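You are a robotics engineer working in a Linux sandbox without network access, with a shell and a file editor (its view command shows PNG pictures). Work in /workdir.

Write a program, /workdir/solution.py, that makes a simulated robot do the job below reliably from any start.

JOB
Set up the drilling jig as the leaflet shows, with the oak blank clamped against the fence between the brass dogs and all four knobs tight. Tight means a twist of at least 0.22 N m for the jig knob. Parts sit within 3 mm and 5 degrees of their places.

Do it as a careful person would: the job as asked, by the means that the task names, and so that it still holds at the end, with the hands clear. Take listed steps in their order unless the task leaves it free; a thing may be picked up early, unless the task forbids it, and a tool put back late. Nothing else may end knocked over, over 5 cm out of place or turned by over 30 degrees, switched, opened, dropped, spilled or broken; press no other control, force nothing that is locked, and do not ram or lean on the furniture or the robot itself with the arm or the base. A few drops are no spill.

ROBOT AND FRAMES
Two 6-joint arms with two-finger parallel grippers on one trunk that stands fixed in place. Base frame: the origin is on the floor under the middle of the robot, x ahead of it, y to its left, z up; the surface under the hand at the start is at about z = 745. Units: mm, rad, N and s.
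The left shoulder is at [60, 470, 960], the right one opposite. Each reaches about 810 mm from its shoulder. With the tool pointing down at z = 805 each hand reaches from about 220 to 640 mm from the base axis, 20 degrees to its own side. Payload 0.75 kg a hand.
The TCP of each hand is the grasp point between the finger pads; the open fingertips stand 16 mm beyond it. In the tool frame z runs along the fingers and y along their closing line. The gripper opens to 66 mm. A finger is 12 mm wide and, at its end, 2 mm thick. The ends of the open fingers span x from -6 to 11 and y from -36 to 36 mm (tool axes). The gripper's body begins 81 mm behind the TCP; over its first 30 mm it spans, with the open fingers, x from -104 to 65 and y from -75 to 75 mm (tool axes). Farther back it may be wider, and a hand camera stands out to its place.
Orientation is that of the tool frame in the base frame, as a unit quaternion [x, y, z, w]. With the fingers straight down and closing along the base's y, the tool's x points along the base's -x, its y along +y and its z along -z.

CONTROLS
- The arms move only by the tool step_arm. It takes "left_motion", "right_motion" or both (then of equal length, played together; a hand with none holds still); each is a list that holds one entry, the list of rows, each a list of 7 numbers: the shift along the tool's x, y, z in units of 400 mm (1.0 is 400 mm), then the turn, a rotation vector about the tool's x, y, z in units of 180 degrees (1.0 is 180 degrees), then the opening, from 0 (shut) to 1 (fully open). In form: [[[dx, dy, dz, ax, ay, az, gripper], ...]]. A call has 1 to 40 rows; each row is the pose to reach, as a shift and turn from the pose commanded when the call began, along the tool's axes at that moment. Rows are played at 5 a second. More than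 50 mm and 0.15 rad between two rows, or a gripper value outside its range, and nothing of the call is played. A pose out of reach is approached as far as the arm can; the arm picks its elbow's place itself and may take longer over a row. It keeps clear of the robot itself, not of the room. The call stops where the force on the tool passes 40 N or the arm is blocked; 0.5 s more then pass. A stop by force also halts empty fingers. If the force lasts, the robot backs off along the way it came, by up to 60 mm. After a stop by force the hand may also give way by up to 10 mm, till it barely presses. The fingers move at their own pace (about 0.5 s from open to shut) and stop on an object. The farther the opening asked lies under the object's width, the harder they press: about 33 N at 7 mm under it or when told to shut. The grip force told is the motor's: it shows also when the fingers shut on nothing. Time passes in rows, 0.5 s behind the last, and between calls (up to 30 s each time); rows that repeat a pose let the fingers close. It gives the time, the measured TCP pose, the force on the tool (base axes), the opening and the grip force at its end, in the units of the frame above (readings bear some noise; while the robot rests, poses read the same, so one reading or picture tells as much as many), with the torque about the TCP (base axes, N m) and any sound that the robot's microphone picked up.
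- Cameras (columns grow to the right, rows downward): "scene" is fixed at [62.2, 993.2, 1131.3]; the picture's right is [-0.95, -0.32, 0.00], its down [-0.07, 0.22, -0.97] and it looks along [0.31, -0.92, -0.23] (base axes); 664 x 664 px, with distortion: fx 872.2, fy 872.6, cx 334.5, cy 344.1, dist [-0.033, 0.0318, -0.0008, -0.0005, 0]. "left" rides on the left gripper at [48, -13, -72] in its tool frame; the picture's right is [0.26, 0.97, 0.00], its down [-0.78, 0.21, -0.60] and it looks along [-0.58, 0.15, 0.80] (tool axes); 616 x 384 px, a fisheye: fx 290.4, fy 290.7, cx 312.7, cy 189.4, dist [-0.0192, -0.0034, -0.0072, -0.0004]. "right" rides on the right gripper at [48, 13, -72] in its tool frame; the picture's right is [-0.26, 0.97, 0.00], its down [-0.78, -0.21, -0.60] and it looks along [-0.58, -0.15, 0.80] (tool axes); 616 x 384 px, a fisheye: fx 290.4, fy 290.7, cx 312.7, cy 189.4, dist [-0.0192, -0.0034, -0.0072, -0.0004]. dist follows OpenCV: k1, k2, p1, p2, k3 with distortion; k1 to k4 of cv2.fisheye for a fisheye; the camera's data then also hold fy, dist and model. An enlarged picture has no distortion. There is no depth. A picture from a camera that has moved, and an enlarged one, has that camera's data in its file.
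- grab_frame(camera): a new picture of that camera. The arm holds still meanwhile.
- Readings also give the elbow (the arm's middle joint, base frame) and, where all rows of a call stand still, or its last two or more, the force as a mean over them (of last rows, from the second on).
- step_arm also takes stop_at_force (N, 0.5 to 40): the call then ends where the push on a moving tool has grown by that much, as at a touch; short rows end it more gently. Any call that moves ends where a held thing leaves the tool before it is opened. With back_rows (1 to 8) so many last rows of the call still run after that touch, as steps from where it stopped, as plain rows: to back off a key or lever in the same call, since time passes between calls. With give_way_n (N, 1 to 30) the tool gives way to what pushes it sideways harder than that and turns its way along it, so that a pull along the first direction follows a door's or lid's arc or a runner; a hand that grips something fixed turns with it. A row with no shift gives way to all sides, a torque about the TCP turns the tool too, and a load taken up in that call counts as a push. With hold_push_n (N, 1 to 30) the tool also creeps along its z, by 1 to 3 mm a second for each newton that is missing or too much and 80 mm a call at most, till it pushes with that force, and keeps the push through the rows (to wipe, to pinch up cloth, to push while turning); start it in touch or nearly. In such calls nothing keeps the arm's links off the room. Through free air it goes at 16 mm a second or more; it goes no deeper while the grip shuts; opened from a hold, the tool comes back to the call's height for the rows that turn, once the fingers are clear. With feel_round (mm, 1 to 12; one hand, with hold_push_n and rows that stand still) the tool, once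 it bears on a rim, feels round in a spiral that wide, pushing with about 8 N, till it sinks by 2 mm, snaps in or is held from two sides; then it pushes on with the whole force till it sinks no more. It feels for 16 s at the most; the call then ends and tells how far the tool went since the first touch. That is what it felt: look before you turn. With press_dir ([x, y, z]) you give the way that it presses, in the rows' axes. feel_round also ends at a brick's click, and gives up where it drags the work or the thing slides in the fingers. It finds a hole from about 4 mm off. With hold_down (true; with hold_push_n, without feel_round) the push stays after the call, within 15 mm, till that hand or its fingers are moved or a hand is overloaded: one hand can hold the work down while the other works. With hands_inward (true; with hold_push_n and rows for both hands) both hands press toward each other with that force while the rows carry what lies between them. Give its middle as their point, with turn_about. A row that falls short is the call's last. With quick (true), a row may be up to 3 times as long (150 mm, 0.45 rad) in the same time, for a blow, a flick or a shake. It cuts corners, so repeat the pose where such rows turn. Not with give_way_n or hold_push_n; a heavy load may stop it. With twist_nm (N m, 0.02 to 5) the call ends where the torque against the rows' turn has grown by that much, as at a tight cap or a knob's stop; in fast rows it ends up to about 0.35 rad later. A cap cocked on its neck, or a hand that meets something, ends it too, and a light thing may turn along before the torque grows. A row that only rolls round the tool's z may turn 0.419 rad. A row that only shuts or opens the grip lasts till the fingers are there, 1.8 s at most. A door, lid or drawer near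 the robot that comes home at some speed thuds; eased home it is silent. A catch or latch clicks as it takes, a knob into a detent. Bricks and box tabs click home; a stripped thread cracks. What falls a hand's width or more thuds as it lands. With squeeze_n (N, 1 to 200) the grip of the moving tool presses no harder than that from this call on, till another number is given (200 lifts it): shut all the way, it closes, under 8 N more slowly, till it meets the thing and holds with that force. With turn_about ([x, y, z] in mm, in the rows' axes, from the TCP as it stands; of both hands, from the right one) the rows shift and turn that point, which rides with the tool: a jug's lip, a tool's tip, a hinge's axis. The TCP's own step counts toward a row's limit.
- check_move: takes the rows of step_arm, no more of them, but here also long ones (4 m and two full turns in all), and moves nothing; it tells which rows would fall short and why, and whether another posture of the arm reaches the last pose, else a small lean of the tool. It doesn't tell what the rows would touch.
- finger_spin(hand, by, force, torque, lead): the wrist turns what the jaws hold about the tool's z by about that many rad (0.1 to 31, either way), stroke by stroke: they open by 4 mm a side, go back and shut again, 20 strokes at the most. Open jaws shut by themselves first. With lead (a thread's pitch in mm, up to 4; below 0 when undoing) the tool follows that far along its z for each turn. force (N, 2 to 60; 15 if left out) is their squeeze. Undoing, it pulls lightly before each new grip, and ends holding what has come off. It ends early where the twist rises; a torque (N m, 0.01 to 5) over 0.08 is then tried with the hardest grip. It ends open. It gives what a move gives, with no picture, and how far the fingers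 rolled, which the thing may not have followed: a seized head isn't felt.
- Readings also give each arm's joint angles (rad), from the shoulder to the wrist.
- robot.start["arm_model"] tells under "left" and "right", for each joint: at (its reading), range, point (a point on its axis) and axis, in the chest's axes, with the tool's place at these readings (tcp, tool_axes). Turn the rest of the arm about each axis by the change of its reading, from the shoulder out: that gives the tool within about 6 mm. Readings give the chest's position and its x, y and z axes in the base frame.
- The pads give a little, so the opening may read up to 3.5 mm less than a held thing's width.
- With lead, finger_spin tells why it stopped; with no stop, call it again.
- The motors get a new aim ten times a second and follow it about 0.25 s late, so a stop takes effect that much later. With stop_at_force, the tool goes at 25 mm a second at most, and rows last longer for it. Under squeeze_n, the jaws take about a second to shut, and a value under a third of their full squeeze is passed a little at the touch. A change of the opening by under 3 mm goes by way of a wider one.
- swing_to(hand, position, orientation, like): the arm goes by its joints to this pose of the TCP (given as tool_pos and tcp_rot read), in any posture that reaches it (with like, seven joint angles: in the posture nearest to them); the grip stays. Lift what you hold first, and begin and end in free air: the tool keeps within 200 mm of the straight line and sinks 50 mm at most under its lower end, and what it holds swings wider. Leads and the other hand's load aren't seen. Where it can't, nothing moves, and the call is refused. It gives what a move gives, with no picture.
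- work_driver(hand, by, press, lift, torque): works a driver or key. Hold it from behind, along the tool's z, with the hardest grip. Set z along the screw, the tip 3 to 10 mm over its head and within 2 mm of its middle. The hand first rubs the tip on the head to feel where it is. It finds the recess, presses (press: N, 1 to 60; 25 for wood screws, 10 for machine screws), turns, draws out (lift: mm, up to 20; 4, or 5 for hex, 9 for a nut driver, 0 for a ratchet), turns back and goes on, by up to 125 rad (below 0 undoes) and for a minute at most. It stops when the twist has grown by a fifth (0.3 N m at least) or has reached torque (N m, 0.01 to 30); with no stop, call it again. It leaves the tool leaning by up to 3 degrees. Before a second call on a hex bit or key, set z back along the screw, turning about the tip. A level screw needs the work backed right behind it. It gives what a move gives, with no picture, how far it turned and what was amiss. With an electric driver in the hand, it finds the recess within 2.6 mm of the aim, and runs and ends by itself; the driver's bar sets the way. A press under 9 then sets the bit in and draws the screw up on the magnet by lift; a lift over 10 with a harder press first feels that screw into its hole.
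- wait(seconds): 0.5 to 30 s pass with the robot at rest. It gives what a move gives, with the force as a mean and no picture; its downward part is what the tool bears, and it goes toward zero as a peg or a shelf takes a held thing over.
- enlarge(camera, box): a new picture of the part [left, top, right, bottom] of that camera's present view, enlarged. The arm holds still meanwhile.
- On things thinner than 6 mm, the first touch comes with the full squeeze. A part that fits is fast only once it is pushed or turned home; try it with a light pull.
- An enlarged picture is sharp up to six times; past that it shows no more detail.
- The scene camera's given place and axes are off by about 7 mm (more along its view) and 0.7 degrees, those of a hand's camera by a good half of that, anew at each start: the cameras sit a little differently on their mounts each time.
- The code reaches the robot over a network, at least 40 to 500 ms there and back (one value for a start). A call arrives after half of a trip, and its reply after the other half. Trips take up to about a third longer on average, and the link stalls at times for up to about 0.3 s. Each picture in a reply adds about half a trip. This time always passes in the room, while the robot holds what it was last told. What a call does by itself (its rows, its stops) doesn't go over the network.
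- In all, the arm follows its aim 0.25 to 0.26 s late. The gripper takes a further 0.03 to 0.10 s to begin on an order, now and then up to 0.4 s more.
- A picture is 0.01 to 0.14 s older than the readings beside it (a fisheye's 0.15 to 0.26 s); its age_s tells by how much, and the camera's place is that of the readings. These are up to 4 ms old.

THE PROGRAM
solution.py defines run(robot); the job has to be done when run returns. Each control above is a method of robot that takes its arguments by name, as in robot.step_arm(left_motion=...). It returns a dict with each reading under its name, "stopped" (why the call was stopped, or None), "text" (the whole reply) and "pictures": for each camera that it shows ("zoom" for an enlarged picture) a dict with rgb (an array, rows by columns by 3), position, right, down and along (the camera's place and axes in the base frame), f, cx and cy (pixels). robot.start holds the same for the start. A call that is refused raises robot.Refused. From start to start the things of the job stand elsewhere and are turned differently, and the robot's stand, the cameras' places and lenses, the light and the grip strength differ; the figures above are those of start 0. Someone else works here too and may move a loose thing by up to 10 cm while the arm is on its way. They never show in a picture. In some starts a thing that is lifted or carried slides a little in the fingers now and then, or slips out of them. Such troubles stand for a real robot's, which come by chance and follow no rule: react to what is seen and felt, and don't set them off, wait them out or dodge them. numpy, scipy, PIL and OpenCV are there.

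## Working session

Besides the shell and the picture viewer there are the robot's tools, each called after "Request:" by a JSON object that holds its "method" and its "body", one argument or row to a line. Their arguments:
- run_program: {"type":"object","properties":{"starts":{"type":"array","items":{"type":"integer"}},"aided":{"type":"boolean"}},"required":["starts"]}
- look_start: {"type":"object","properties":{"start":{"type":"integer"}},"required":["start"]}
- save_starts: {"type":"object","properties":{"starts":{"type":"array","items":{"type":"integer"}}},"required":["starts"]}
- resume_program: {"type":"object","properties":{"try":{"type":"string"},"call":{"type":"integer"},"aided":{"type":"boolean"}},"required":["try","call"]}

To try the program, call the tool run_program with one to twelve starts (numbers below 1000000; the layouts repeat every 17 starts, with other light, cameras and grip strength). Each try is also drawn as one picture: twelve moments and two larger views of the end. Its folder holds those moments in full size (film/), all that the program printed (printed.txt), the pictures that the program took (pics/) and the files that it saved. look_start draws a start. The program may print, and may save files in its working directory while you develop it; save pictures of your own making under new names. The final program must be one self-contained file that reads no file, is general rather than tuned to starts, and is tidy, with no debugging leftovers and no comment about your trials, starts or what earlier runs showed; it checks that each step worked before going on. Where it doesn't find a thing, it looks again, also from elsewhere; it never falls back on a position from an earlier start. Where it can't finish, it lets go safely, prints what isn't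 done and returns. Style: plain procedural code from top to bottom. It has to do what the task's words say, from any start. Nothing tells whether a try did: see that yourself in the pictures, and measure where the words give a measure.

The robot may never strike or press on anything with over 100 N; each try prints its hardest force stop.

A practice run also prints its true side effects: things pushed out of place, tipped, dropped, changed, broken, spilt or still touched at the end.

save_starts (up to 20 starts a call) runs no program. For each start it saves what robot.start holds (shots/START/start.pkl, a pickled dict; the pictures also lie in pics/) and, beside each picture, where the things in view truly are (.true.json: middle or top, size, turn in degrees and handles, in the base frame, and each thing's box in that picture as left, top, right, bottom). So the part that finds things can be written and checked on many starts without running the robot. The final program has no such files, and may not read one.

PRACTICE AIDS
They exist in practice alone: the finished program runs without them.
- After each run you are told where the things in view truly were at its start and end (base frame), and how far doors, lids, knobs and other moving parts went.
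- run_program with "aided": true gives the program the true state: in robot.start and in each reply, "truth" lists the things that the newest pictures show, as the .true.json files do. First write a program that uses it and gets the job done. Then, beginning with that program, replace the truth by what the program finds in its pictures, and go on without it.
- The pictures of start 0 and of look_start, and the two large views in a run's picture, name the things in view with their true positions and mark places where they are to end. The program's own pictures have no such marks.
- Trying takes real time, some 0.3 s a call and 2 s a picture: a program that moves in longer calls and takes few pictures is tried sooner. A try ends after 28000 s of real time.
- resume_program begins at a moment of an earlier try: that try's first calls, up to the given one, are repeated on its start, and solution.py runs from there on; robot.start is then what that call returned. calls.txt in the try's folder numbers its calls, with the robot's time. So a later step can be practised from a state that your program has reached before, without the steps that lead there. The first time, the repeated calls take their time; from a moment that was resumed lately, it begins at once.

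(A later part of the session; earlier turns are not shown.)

```bash
cd /workdir; ls; ls src dev runs | head -120; wc -l src/*.py dev/full.py
```

```text
bak
dev
pics
runs
shots
solution.py
src
start0
v
dev:
__pycache__
calls.py
core.py
core_old.py
ctl.py
det0.pkl
det10.pkl
det11.pkl
det12.pkl
det14.pkl
det15.pkl
det16.pkl
det3.pkl
det4.pkl
det6.pkl
det7.pkl
det8.pkl
dv.py
e1.py
ed.py
ex.py
fit0.pkl
fit13.pkl
fit5.pkl
full.py
kin.py
mock.py
old
show.py
sol_021.py
sv0.pkl
sv10.pkl
sv11.pkl
sv12.pkl
sv14.pkl
sv15.pkl
sv16.pkl
sv3.pkl
sv4.pkl
sv6.pkl
sv7.pkl
sv8.pkl
t1.py
t10.py
t11.py
t12.py
t13.py
t14.py
t15.py
t16.py
t17.py
t18.py
t19.py
t2.py
t20.py
t21.py
t22.py
t23.py
t24.py
t25.py
t26.py
t27.py
t28.py
t3.py
t30.py
t31.py
t32.py
t4.py
t5.py
t6.py
t7.py
t8.py
t9.py
tstat.py
vis.py
wrap.py

runs:
002_start0
003_start0
004_start0
004_start13
004_start5
005_start0
005_start1
005_start2
005_start3
005_start4
005_start5
006_start0
006_start1
006_start2
007_start0
008_start0
009_start0
010_start0
011_start0
012_start0
012_start10
012_start11
012_start12
012_start14
012_start15
012_start16
012_start3
012_start4
012_start6
012_start7
012_start8
013_start0
014_start0
015_start0
016_start0
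017_start0
018_start0
019_start0
020_start0
021_start0
021_start1
    53 src/devtail.py
    16 src/exphead.py
   242 src/p1.py
   339 src/p2.py
   252 src/p3.py
   187 src/p4.py
   189 src/p5.py
   412 src/p6.py
   217 src/p7.py
   222 src/p8.py
  2113 dev/full.py
  4242 total
```

```bash
cd /workdir; cat src/p1.py src/p2.py
```

```text
"""Sets up the drilling jig. Lengths are in mm and angles in rad unless a name says degrees.

The hand cameras find the plate, which also serves as the target on which both arms are
calibrated. Each part is then found, grasped, measured in the hand, put in and checked.
"""
from itertools import product

import cv2
import numpy as np
from scipy.spatial.transform import Rotation

X, Y, Z = np.eye(3)
DEG = np.pi / 180
TABLE, MAT = 745.0, 756.0

SHOULDER = {'left': np.array([60.0, 470.0, 959.9]), 'right': np.array([60.0, -470.0, 959.9])}
SIGN = {'left': np.array([-1.0, 1, 1, -1, 1, -1]), 'right': np.ones(6)}
UPPER, BEND, FORE, HAND = 305.86, 0.1957, 300.1, 199.7
JOINTS = [0, 1, 3, 4, 5, 6]
LOW = np.array([-3.05, -1.81, 0.50, -3.05, 0.15, -3.05]) + 0.03
HIGH = np.array([3.05, 1.22, 3.10, 3.05, 2.19, 3.05]) - 0.03
LENS = np.array([48.5, 0.0, -73.0])
FULL_OPENING = 66.0

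WORLD = {}
ARMS = {}
PARTS = []


class GaveUp(Exception):
    """The job cannot go on."""


# ---------------------------------------------------------------- geometry

def rot(w):
    return cv2.Rodrigues(np.asarray(w, float))[0]


def turn_of(R):
    return Rotation.from_matrix(R).as_rotvec()


def pose(p=(0, 0, 0), R=None):
    T = np.eye(4)
    T[:3, 3] = p
    if R is not None:
        T[:3, :3] = R
    return T


def spin(angle, axis=Z):
    return pose(R=rot(angle * axis))


def inv(T):
    return pose(-T[:3, :3].T @ T[:3, 3], T[:3, :3].T)


def apply(T, points):
    return np.asarray(points, float) @ T[:3, :3].T + T[:3, 3]


def twist(d):
    return pose(d[:3], rot(d[3:]))


def gap(A, B):
    """Shift and turn that take pose A to pose B, in base axes."""
    return np.r_[B[:3, 3] - A[:3, 3], turn_of(B[:3, :3] @ A[:3, :3].T)]


def shifted(T, d):
    return pose(d) @ T


def heading(T):
    return np.arctan2(T[1, 0], T[0, 0])


def length(v):
    return float(np.linalg.norm(v))


def wrap(angle, period=2 * np.pi):
    return (angle + period / 2) % period - period / 2


def hand_pose(p, yaw=0.0, tilt=0.0, roll=0.0):
    """The camera looks towards yaw; with tilt the fingers lean that way too."""
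    return pose(p, rot(yaw * Z) @ rot((np.pi - tilt) * Y) @ rot(roll * X))


# ---------------------------------------------------------------- arm model

def chain(h, q, jacobian=False):
    base = rot(q[0] * Z)
    fore = base @ rot((q[1] + q[2]) * Y)
    rolled = fore @ rot(q[3] * Z)
    R = rolled @ rot(q[4] * Y) @ rot(q[5] * Z)
    elbow = SHOULDER[h] + UPPER * base @ rot((q[1] + BEND) * Y)[:, 2]
    wrist = elbow + FORE * fore[:, 2]
    T = pose(wrist + HAND * R[:, 2], R)
    if not jacobian:
        return T
    axes = np.array([Z, base[:, 1], base[:, 1], fore[:, 2], rolled[:, 1], R[:, 2]])
    points = np.array([SHOULDER[h], SHOULDER[h], elbow, wrist, wrist, wrist])
    return T, np.vstack([np.cross(axes, T[:3, 3] - points).T, axes.T])


def about(point, d):
    return pose(point) @ twist(d) @ pose(-point)


def set_errors(h, errors):
    """Errors of an arm: six joint offsets, the place of its base and the mount of its camera."""
    ARMS[h].update(errors=errors, base=about(SHOULDER[h], errors[6:12]), mount=about(LENS, errors[12:]))


def true_pose(h, q=None):
    arm = ARMS[h]
    return arm['base'] @ chain(h, (arm['q'] if q is None else q) + arm['errors'][:6])


def joints_for(h, T, slack=0.0):
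    """Joint readings at which the tool truly is at T, or None where the arm does not reach."""
    arm = ARMS[h]
    T = inv(arm['base']) @ T
    w = T[:3, 3] - HAND * T[:3, 2] - SHOULDER[h]
    cosine = (w @ w - UPPER ** 2 - FORE ** 2) / (2 * UPPER * FORE)
    if abs(cosine) >= 1:
        return None
    fold = np.arccos(cosine)
    swing = np.arctan2(w[1], w[0])
    pitch = np.arctan2(np.hypot(w[0], w[1]), w[2]) - np.arctan2(FORE * np.sin(fold), UPPER + FORE * cosine)
    M = (rot(swing * Z) @ rot((pitch + fold) * Y)).T @ T[:3, :3]
    q = np.array([swing, pitch - BEND, fold + BEND, np.arctan2(M[1, 2], M[0, 2]),
                  np.arccos(np.clip(M[2, 2], -1, 1)), np.arctan2(M[2, 1], -M[2, 0])]) - arm['errors'][:6]
    return q if np.all(q > LOW + slack) and np.all(q < HIGH - slack) else None


# ---------------------------------------------------------------- motion

def note(reply):
    """Keep the readings; the tool's finer position sharpens the rounded joint angles."""
    weight = np.r_[[25.0] * 3, [1200.0] * 3]
    for h, arm in ARMS.items():
        q = np.array(reply[h + '_joint angles'])[JOINTS] * SIGN[h]
        read = pose(reply[h + '_tool_pos'], Rotation.from_quat(reply[h + '_tcp_rot']).as_matrix())
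        T, J = chain(h, q, True)
        J = J * weight[:, None]
        arm['q'] = q + np.linalg.solve(J.T @ J + np.eye(6) / 0.0006 ** 2, J.T @ (gap(T, read) * weight))
        arm['width'] = reply[h + '_gripper_width']
    return reply


def begin(robot):
    WORLD.clear()
    PARTS.clear()
    WORLD['robot'] = robot
    for h in SHOULDER:
        ARMS[h] = dict(command=np.array(robot.start['arm_model'][h]['at'])[JOINTS] * SIGN[h],
                       opening=FULL_OPENING, held=None, parked=False, adrift=False, sightings=[],
                       lag=np.array([[0, -15, -8, 0, 0, 0], [4, 12, 5, 2, 2, 3]]).T / 1000.0,
                       doubt=np.array([np.diag([0.003, 0.001]) ** 2] * 6))
        set_errors(h, np.zeros(18))
    note(robot.start)


def send(h, commands, openings=None, **options):
    """Play joint commands, one a row; steps too long for a row are divided."""
    arm = ARMS[h]
    openings = np.broadcast_to(arm['opening'] if openings is None else openings, len(commands))
    steps, last, before = [], arm['command'], chain(h, arm['command'])
    for q, opening in zip(commands, openings):
        after = chain(h, q)
        d = gap(before, after)
        rolls_only = np.abs(q - last)[:5].max() < 1e-9
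        count = int(max(length(d[:3]) / 44, length(d[3:]) / (0.4 if rolls_only else 0.14))) + 1
        steps += [(last + (q - last) * (k + 1) / count, opening) for k in range(count)]
        last, before = q, after
    for first in range(0, len(steps), 40):
        origin, rows = inv(chain(h, arm['command'])), []
        for q, opening in steps[first:first + 40]:
            D = origin @ chain(h, q)
            rows.append(np.r_[D[:3, 3] / 400, turn_of(D[:3, :3]) / np.pi, opening / FULL_OPENING].tolist())
        reply = note(WORLD['robot'].step_arm(**{h + '_motion': [rows]}, **options))
        arm.update(command=q, opening=float(opening))
        if reply['stopped']:
            resync(h, arm['q'] + arm['lag'][:, 0])
            break
    return reply


def learn_lag(h, way, travelled):
    """Track each joint's sag and its friction band from how far it stays behind its command."""
    arm = ARMS[h]
    surprise = arm['command'] - arm['q'] - arm['lag'][:, 0] - way * arm['lag'][:, 1]
    for j in np.flatnonzero(way):
        row = np.array([1.0, way[j]])
        loaded = j in (1, 2)
        doubt = arm['doubt'][j] + np.diag([0.0002 + (0.006 if loaded else 0.001) * travelled, 0.0001 + 0.001 * loaded * travelled]) ** 2
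        gain = doubt @ row / (row @ doubt @ row + 0.003 ** 2)
        arm['lag'][j] += gain * surprise[j]
        arm['lag'][j, 1] = np.clip(arm['lag'][j, 1], 0.0015, 0.03)
        arm['doubt'][j] = doubt - np.outer(gain, row @ doubt)


def lead(h, start, targets, pace):
    """Commands that take the joints through the targets, each leading by its friction band."""
    commands, way = [], np.zeros(6)
    for q in targets:
        way = np.where(np.abs(q - start) > 0.0005, np.sign(q - start), 0)
        d = gap(chain(h, start), chain(h, q))
        count = int(max(length(d[:3]), length(d[3:]) * 260, np.abs(q - start).max() * 130) / pace) + 1
        ahead = ARMS[h]['lag'][:, 0] + way * ARMS[h]['lag'][:, 1]
        commands += [start + (q - start) * (k + 1) / count + ahead for k in range(count)]
        start = q
    return commands, way


def drive(h, targets, pace=35.0, opening=None, free=True, rest=1):
    """Move through joint targets at about pace mm a row. Free: nothing is touched on the way."""
    start = ARMS[h]['q']
    commands, way = lead(h, start, targets, pace)
    reply = send(h, commands + commands[-1:] * rest, opening)
    if free and not reply['stopped']:
        moved = ARMS[h]['q'] - (targets[-2] if len(targets) > 1 else start)
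        learn_lag(h, way * (way * moved > 0.0004), min(1.0, length(ARMS[h]['q'] - start)))
    return reply


def resync(h, q):
    """Go to joint angles by an absolute order, after which the commanded pose is known exactly."""
    T, robot = chain(h, q), WORLD['robot']
    ARMS[h].update(command=q, adrift=False)
    try:
        note(robot.swing_to(hand=h, position=T[:3, 3].tolist(), like=np.insert(q * SIGN[h], 2, 0).tolist(),
                            orientation=Rotation.from_matrix(T[:3, :3]).as_quat().tolist()))
    except robot.Refused as refusal:
        print('  refused', refusal)  # dev
        ARMS[h]['adrift'] = True


# ---------------------------------------------------------------- shapes
# A part's frame lies in the middle of its underside, x along its length. An edge point is a
# row of: position, direction, the normals of its two faces and the way out of the part.

def edge_line(a, b, first, second, out, step):
    a, b = np.array(a, float), np.array(b, float)
    count = max(3, int(length(b - a) / step))
    points = a + (np.arange(count)[:, None] + 0.5) / count * (b - a)
    return np.hstack([points, np.tile(np.r_[(b - a) / length(b - a), first, second, out], (count, 1))])


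def edge_ring(centre, radius, face=Z, hole=False, count=20):
    angles = np.arange(count) * 2 * np.pi / count
    radial = np.c_[np.cos(angles), np.sin(angles), 0 * angles]
    faces = np.tile(face, (count, 1))
    rest = (0 * radial, -radial) if hole else (radial, radial + faces)
    return np.hstack([centre + radius * radial, np.cross(Z, radial), faces, *rest])


def edge_box(half_x, half_y, height, step):
    half, rows = np.array([half_x, half_y, height / 2]), []
    for k in range(3):
        i, j = (k + 1) % 3, (k + 2) % 3
        along = np.eye(3)[k] * (half[k] - 1)
        for first in (np.eye(3)[i], -np.eye(3)[i]):
            for second in (np.eye(3)[j], -np.eye(3)[j]):
                middle = height / 2 * Z + (first + second) * (half - 0.15)
                rows.append(edge_line(middle - along, middle + along, first, second, first + second, step))
    return np.vstack(rows)


def edge_rim(centre, half_x, half_y, step, hole):
    corners = np.array(centre) + np.array([[-1, -1, 0], [1, -1, 0], [1, 1, 0], [-1, 1, 0]]) * [half_x, half_y, 0]
    return np.vstack([edge_line(corners[k], corners[(k + 1) % 4], Z, *((0 * Z, -out) if hole else (out, out)), step)
                      for k, out in enumerate((-Y, X, Y, -X))])


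def edge_holes(places, radius, height):
    return [edge_ring(np.array([x, 0, z]), radius, face, True, 12) for x in places for z, face in ((height, Z), (0, -Z))]


def knob_outline(z, face):
    angles = np.arange(48) * np.pi / 24
    radius = 18.6 + 2.3 * np.cos(6 * angles)
    points = np.c_[radius * np.cos(angles), radius * np.sin(angles), 0 * angles + z]
    along = np.roll(points, -1, 0) - np.roll(points, 1, 0)
    along /= np.linalg.norm(along, axis=1)[:, None]
    out = np.cross(along, Z)
    return np.hstack([points, along, np.tile(face, (48, 1)), out, out])


STUDS = [(70, -120, 79), (70, 120, 79), (-22, -55, 75), (-22, 55, 75)]

# edges; rods (x, y, radius, bottom, top) whose outline depends on the view;
# solids (x, y, half length, half width or 0 if round, bottom, top); period of the part's symmetry
SHAPES = {
    'plate': dict(edges=np.vstack([edge_rim((0, 0, 30), 99.85, 149.85, 7, False), edge_rim((29, 0, 30), 25.6, 25.6, 4, True)]
                                  + [edge_ring(np.array([x, side * y, 30]), radius, Z, True)
                                     for x, y, radius in ((30, 90.2, 9.9), (-70, 55, 8.45)) for side in (-1, 1)]),
                  rods=[(x, y, 4, 33, top - 2) for x, y, top in STUDS],
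                  solids=[(0, 0, 100, 150, 0, 30)] + [(x, y, 4, 0, 30, top) for x, y, top in STUDS],
                  period=2 * np.pi),
    'strip': dict(edges=edge_box(50, 4, 8, 4), rods=[], solids=[(0, 0, 50, 4, 0, 8)], period=np.pi),
    'insert': dict(edges=edge_box(25, 25, 18, 3), rods=[], solids=[(0, 0, 25, 25, 0, 18)], period=np.pi / 2),
    'inlay': dict(edges=edge_rim((0, 0, 18), 25.6, 25.6, 3, False), rods=[], solids=[(0, 0, 25, 25, 0, 18)], period=np.pi / 2),
    'fence': dict(edges=np.vstack([edge_box(150, 14, 36, 6)] + edge_holes((-120, 120), 4.9, 36)), rods=[],
                  solids=[(0, 0, 150, 14, 0, 36)], period=np.pi),
    'blank': dict(edges=edge_box(80, 25, 18, 4), rods=[], solids=[(0, 0, 80, 25, 0, 18)], period=np.pi),
    'arm': dict(edges=np.vstack([edge_box(60, 12, 14, 4)] + edge_holes((0, -48), 5.1, 14)), rods=[],
                solids=[(0, 0, 60, 12, 0, 14)], period=2 * np.pi),
    'dog': dict(edges=np.vstack([edge_ring(39.6 * Z, 9.1, count=28), edge_ring(0.4 * Z, 9.1, -Z)]), rods=[(0, 0, 9.5, 3, 37)],
                solids=[(0, 0, 9.5, 0, 0, 40)], period=0),
    'post': dict(edges=np.vstack([edge_ring(36 * Z, 7.9), edge_ring(0.3 * Z, 7.8, -Z), edge_ring(43.6 * Z, 4.2, count=10)]),
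                 rods=[(0, 0, 8, 2, 34), (0, 0, 4.4, 37, 43)], solids=[(0, 0, 8, 0, 0, 36), (0, 0, 4.4, 0, 36, 45)], period=0),
    'washer': dict(edges=np.vstack([edge_ring(2 * Z, 12, count=32), edge_ring(0 * Z, 12, -Z, count=32)] + edge_holes((0,), 4.5, 2)),
                   rods=[], solids=[(0, 0, 12, 0, 0, 2)], period=0),
    'knob': dict(edges=np.vstack([knob_outline(21.6, Z), knob_outline(12.5, -Z), edge_ring(23 * Z, 5.8, Z, True, 24),
                                  edge_ring(23 * Z, 4.2, Z, True, 16), edge_ring(0 * Z, 10.5, -Z)]),
                 rods=[(0, 0, 10.5, 1, 9)], solids=[(0, 0, 10.5, 0, 0, 12), (0, 0, 20.5, 0, 12, 23)], period=np.pi / 3),
}

# cross-sections of a finger in the tool frame: z, least x, greatest x, inner and outer y beyond half the opening
FINGER = np.array([[16, -2.5, 7.8, 0, 2], [0, -9.5, 12, 0.5, 10], [-27, -21, 19, 3, 23],
                   [-41, -27, 28, 4, 28], [-62, -27, 28, 4, 28]], float)


def outline(kind, eye):
    """The edge points of a part that face an eye (in the part's frame), and which are on its silhouette."""
    rows = [SHAPES[kind]['edges']]
    for x, y, radius, bottom, top in SHAPES[kind]['rods']:
        towards = np.array([eye[0] - x, eye[1] - y, 0])
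        if length(towards) > radius + 1:
            for side in (-1, 1):
                out = rot(side * np.arccos(radius / length(towards)) * Z) @ towards / length(towards)
                foot = np.array([x, y, 0]) + radius * out
                rows.append(edge_line(foot + bottom * Z, foot + top * Z, towards / length(towards), 0 * Z, out, 3.0))
    rows = np.vstack(rows)
    sight = eye - rows[:, :3]
    sight /= np.linalg.norm(sight, axis=1)[:, None]
    first, second = (sight * rows[:, 6:9]).sum(1), (sight * rows[:, 9:12]).sum(1)
    rim = np.minimum(first, second) <= 0
    seen = (np.maximum(first, second) > 0) & (rim | (np.minimum(first, second) > 0.2))
    if kind == 'knob':
        at_grip = rows[:, :2] + sight[:, :2] * ((14 - rows[:, 2:3]) / np.maximum(sight[:, 2:], 0.05))
        seen &= (rows[:, 2] > 12) | (np.linalg.norm(at_grip, axis=1) > 20)
    return rows[seen], rim[seen] | (kind == 'plate')


def shadowed(points, eye, things):
    """Which points the eye cannot see behind the solids of the given (kind, pose) pairs."""
    hidden = np.zeros(len(points), bool)
    for kind, T in things:
        local = inv(T)
        origin = apply(local, eye)
        ray = apply(local, points) - origin + 1e-9
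        for x, y, half_x, half_y, bottom, top in SHAPES[kind]['solids']:
            reach = np.array([half_x, half_y or half_x]) + 0.7
            a = (np.r_[[x, y] - reach, bottom + 0.4] - origin) / ray
            b = (np.r_[[x, y] + reach, top - 0.4] - origin) / ray
            enter, leave = np.minimum(a, b).max(1), np.maximum(a, b).min(1)
            hidden |= (enter < leave) & (enter < 0.99) & (leave > 0)
    return hidden


# ---------------------------------------------------------------- pictures

def project(view, points):
    Q = apply(inv(view['camera']), points)
    radius = np.hypot(Q[..., 0], Q[..., 1]) + 1e-9
    angle = np.arctan2(radius, Q[..., 2])
    square, k = np.minimum(angle * angle, 1.5), view['dist']
    scale = angle * (1 + square * (k[0] + square * (k[1] + square * (k[2] + square * k[3])))) / radius
    return np.stack([Q[..., 0] * scale * view['f'] + view['cx'], Q[..., 1] * scale * view['fy'] + view['cy']], -1)


def sample(image, uv, outside=0):
    uv = np.asarray(uv, np.float32)
    if uv.ndim == 2:
        return sample(image, uv[None], outside)[0]
    return cv2.remap(image, uv[..., 0], uv[..., 1], cv2.INTER_LINEAR, borderValue=outside)


def aim_view(view):
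    view['tool'] = true_pose(view['hand'], view['q'])
    view['camera'] = view['tool'] @ ARMS[view['hand']]['mount'] @ ARMS[view['hand']]['lens']


def past_fingers(view):
    mask = cv2.erode((cv2.blur(view['rgb'].max(2), (5, 5)) > 6).astype(np.uint8), np.ones((9, 9), np.uint8))
    for side in (-1, 1):
        corners = [project(view, apply(view['tool'], [[x, side * (view['width'] / 2 + y), z + 0.7]
                                                     for x in (x0 - 1, x1 + 1) for y in (y0 - 0.8, y1 + 1)]))
                   for z, x0, x1, y0, y1 in FINGER]
        for pair in zip(corners, corners[1:]):
            cv2.fillConvexPoly(mask, cv2.convexHull(np.round(np.vstack(pair)).astype(np.int32)), 0)
    return mask


def make_view(h, picture):
    """A picture with its camera's calibrated pose and a mask of the pixels that show the room."""
    arm = ARMS[h]
    view = {key: picture[key] for key in ('rgb', 'f', 'fy', 'cx', 'cy', 'dist')}
    axes = Rotation.from_matrix(np.array([picture['right'], picture['down'], picture['along']]).T).as_matrix()
    T, J = chain(h, arm['q'], True)
    lens = arm.setdefault('lens', inv(T) @ pose(picture['position'], axes))
    crept = gap(T, pose(picture['position'], axes) @ inv(lens))
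    arm['q'] = arm['q'] + np.linalg.solve(J, crept)
    view.update(hand=h, q=arm['q'], width=arm['width'], still=length(crept[:3]) < 1.0)
    aim_view(view)
    dark = (cv2.GaussianBlur(view['rgb'], (0, 0), 1).max(2) < 66).astype(np.uint8)
    labels = cv2.connectedComponents(cv2.morphologyEx(dark, cv2.MORPH_OPEN, np.ones((3, 3), np.uint8)))[1]
    border = np.unique(np.r_[labels[-1], labels[:, 0], labels[:, -1]])
    blocked = np.isin(labels, border[border > 0]).astype(np.uint8)
    view['clear'] = 1 - cv2.dilate(blocked, np.ones((7, 7), np.uint8))
    view['open'] = past_fingers(view)
    return view


def look(h):
    """A picture from one hand; it is taken again if the arm was still creeping."""
    for _ in range(2):
        view = make_view(h, WORLD['robot'].grab_frame(camera=h)['pictures'][h])
        if view['still']:
            break
    return view


def ramp(value, zero, one):
    return np.clip((value - zero) / (one - zero), 0, 1)


def likeness(view, kind):
    """For each pixel, from 0 to 1, how well its colour, taken relative to the mat's, suits a kind of
    thing. Where the red is overexposed, the warmth is guessed from the other two colours."""
    image = cv2.GaussianBlur(view['rgb'], (0, 0), 0.8).astype(np.float32)
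    if kind == 'plate':
        pale = image.min(2)
        return ramp(pale / np.percentile(pale[view['clear'] > 0], 88), 0.66, 0.86).astype(np.float32)
    red, green, blue = np.log(image / ARMS[view['hand']]['tint'] + 0.03).transpose(2, 0, 1)
    light, warm, yellow = (red + green + blue) / 3, red - green, green - blue
    warm = np.where(image[..., 0] > 248, np.maximum(warm, np.minimum(0.8 * yellow, 0.3)), warm)
    crimson, brass = ramp(warm - yellow, 0.35, 0.65), ramp(yellow - 0.5 * warm, 0.3, 0.5)
    oak = ramp(yellow, 0.1, 0.18) * ramp(warm, 0.08, 0.16) * ramp(warm, 0.46, 0.38) * (1 - brass)
    return {'mat': lambda: ramp(np.hypot(warm, yellow), 0.11, 0.06) * ramp(np.abs(light), 0.55, 0.4),
            'arm': lambda: crimson,
            'dog': lambda: brass,
            'post': lambda: ramp(-warm - yellow, 0.35, 0.7),
            'fence': lambda: ramp(warm, 0.26, 0.37) * (1 - crimson) * (1 - brass),
            'knob': lambda: ramp(-light, 0.35, 0.65) * ramp(np.hypot(warm - 0.08, yellow), 0.3, 0.18),
            'washer': lambda: ramp(warm - yellow, 0.04, 0.1) * ramp(np.abs(warm + yellow), 0.17, 0.09) * ramp(light, -0.6, -0.4),
            }.get(kind, lambda: oak)().astype(np.float32)


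def mask_for(view, kind):
    """Knobs and washers can look as dark as the fingers, so they go by the fingers' known shape."""
    return view['open' if kind in ('knob', 'washer') else 'clear']


def edge_offsets(image, mask, uv, normal, reach, signed):
    """How far along its normal each edge point lies from the nearest strong edge of the picture,
    whether there is one, and how much brighter its inner side is (from -1 to 1)."""
    steps = np.arange(-reach - 1.5, reach + 1.51, 0.5)
    line = uv[:, None] + steps[None, :, None] * normal[:, None]
    along = np.c_[-normal[:, 1], normal[:, 0]][:, None]
    profile = (sample(image, line - along) + sample(image, line) + sample(image, line + along)) / 3
    change = profile[:, :-4] - profile[:, 4:]
    strength = np.maximum(change, 0) * 60 if signed else np.linalg.norm(change, axis=2) / 2
    middle, steps = strength[:, 1:-1], steps[3:-3]
    peak = (middle >= strength[:, :-2]) & (middle > strength[:, 2:]) & (sample(mask, line[:, 3:-3]) > 0)
    score = peak * np.minimum(middle, 40) * np.exp(-(steps / reach) ** 2)
    best, rows = score.argmax(1), np.arange(len(uv))
    a, b, c = (strength[rows, best + k] for k in range(3))
    glare = 0 * b if signed else np.tanh(change[rows, best + 1].mean(1) / 60)
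    return steps[best] + 0.25 * (a - c) / np.minimum(a - 2 * b + c, -1e-6), (score.max(1) > 0) & (b > 5), glare


def edge_terms(kind, member, T, view, image, reach, others):
    """Offsets of the edges of a part, which sits at member in the frame T, in one view; and their derivatives
    by a twist in that frame and by glare, which widens whatever is bright. A grey image is a colour's likeness."""
    eye = view['camera'][:3, 3]
    rows, rim = outline(kind, apply(inv(T @ member), eye))
    rows = rows[rim] if image.ndim == 2 else rows
    rows = rows @ np.kron(np.eye(5), member[:3, :3].T) + np.r_[member[:3, 3], np.zeros(12)]
    points = apply(T, rows[:, :3])
    uv = project(view, points)
    mask = mask_for(view, kind)
    keep = (sample(mask, uv) > 0) & (uv.min(1) > 3) & np.all(uv < np.array(mask.shape[::-1]) - 4, 1)
    keep &= ~shadowed(points, eye, [other for other in others if other[0] != kind or kind != 'fence'])
    if not keep.any():
        return np.zeros((0, 7)), np.zeros(0), np.zeros(0, bool), len(rows)
    total, rows, points, uv = len(rows), rows[keep], points[keep], uv[keep]
    slope = np.stack([(project(view, points + 0.1 * T[:3, k]) - uv) / 0.1 for k in range(3)], 2)
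    along, out = (np.einsum('nij,nj->ni', slope, rows[:, k:k + 3]) for k in (3, 12))
    normal = np.c_[-along[:, 1], along[:, 0]] / (np.linalg.norm(along, axis=1)[:, None] + 1e-9)
    normal *= np.where((normal * out).sum(1) < 0, -1, 1)[:, None]
    pull = np.einsum('ni,nij->nj', normal, slope)
    offsets, found, glare = edge_offsets(image, mask, uv, normal, reach, image.ndim == 2)
    return np.c_[pull, np.cross(rows[:, :3], pull), glare], offsets, found, total


def fit(kind, start, views, spread, reaches, others=(), frame=None, by_colour=0, riders=()):
    """Fit a part's edges to the views. Spread: how far (mm, degrees) it may lie from the start, in
    the axes of frame (the base's by default). The first by_colour rounds use the colour's outline.
    Riders: kinds and places of parts that are fixed to it."""
    axes = start[:3, :3] if frame is None else frame[:3, :3].T @ start[:3, :3]
    root = np.diag([0, 0, 0, 0, 0, 0, 1 / 0.4])
    root[:6, :6] = np.kron(np.eye(2), axes) / (np.array(spread) * [1, 1, 1, DEG, DEG, DEG])[:, None]
    prior, T = root.T @ root, start
    images = [likeness(view, kind) for view in views] if by_colour else None
    for k, reach in enumerate(reaches):
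        if k == by_colour:
            images = [view['rgb'].astype(np.float32) for view in views]
        terms = [edge_terms(*member, T, view, image, reach, others)
                 for view, image in zip(views, images) for member in [(kind, pose()), *riders]]
        J, offsets, found = (np.concatenate([term[n] for term in terms]) for n in range(3))
        away = inv(start) @ T
        away, d = np.r_[away[:3, 3], turn_of(away[:3, :3]), 0], np.zeros(7)
        for width in (1.0, 0.5, 0.3, 0.25, 0.25):
            weight = found / (1 + ((offsets - J @ d) / (width * reach)) ** 2) ** 2 / (0.3 * reach) ** 2
            information = J.T @ (J * weight[:, None]) + prior
            d = np.linalg.solve(information, J.T @ (weight * offsets) - prior @ away)
        T = T @ twist(d[:6])
    good = int((found & (np.abs(offsets - J @ d) < 0.9)).sum())
    return dict(pose=T, good=good, match=good / max(len(found), 1), seen=len(found) / max(sum(t[3] for t in terms), 1),
                covariance=np.linalg.inv(information)[:6, :6], glare=d[6])


def from_above(views, kind, z, low, high, cell):
    """A map of the colour's likeness on the level z, averaged over the views, and how often each cell is seen."""
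    xs, ys = np.meshgrid(np.arange(low[0], high[0], cell), np.arange(low[1], high[1], cell))
    points = np.stack([xs, ys, 0 * xs + z], -1)
    total, count = np.zeros(xs.shape, np.float32), np.zeros(xs.shape, np.float32)
    for view in views:
        uv = project(view, points)
        sight = view['camera'][:3, 3] - points
        weight = sample(mask_for(view, kind), uv) * (sight[..., 2] / np.linalg.norm(sight, axis=2)) ** 4
        total += weight * sample(likeness(view, kind), uv)
        count += weight
    return total / np.maximum(count, 1e-6), count


def footprint(half_x, half_y, yaw, cell, rim):
    """A kernel that averages over a rectangle (or disc) and subtracts the mean of a rim around it."""
    size = int((np.hypot(half_x, half_y) + 1.5 * rim) / cell) + 1
    xs, ys = np.meshgrid(*[np.arange(-size, size + 1) * cell] * 2)
    u, v = xs * np.cos(yaw) + ys * np.sin(yaw), ys * np.cos(yaw) - xs * np.sin(yaw)
    beyond = np.maximum(np.abs(u) - half_x, np.abs(v) - half_y) if half_y else np.hypot(u, v) - half_x
    inside, around = (beyond < 0) & (beyond > -2 * rim), (beyond > 0.2 * rim) & (beyond < 1.2 * rim)
    return (inside / inside.sum() - 0.7 * around / around.sum()).astype(np.float32)


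def peaks(image, half_x, half_y, yaws, low, cell, rim, most, least):
    """The best places (score, x, y, yaw) for a footprint in a map."""
    scores = np.array([cv2.filter2D(image, -1, footprint(half_x, half_y, yaw, cell, rim), borderType=cv2.BORDER_CONSTANT)
                       for yaw in yaws])
    best, found = scores.max(0), []
    while len(found) < most and best.max() > least:
        row, column = np.unravel_index(best.argmax(), best.shape)
        found.append((float(best[row, column]), low[0] + column * cell, low[1] + row * cell, yaws[scores[:, row, column].argmax()]))
        cv2.circle(best, (int(column), int(row)), int(max(0.6 * half_x, 20) / cell), -1.0, -1)
    return found


def search_plate(view, others=()):
    """Find the plate anywhere in a view, also with a camera that is some degrees off."""
    low, high = (250, -650), (800, 350)
    pale, count = from_above([view], 'plate', MAT + 30, low, high, 5)
    pale = np.where(count > 0.02, pale, 0.5).astype(np.float32)
    fits = []
    for _, x, y, yaw in peaks(pale, 100, 150, np.arange(-36, 37, 6) * DEG, low, 5, 22, 4, 0.2):
        for dx, dy in ((0, 0), (15, 0), (-15, 0), (30, 0), (-30, 0), (0, 20), (0, -20)):
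            start = pose([x + dx, y + dy, MAT], rot(yaw * Z))
            fits.append(fit('plate', start, [view], (40, 40, 20, 4, 4, 8), (24, 18, 14, 10, 7, 5, 4, 3, 2, 2), others, by_colour=5))
            if fits[-1]['match'] > 0.7 and fits[-1]['good'] > 120:
                return fits[-1]
    best = max(fits, key=lambda f: f['good'], default=None)
    return best if best and best['match'] > 0.55 and best['good'] > 70 else None
```

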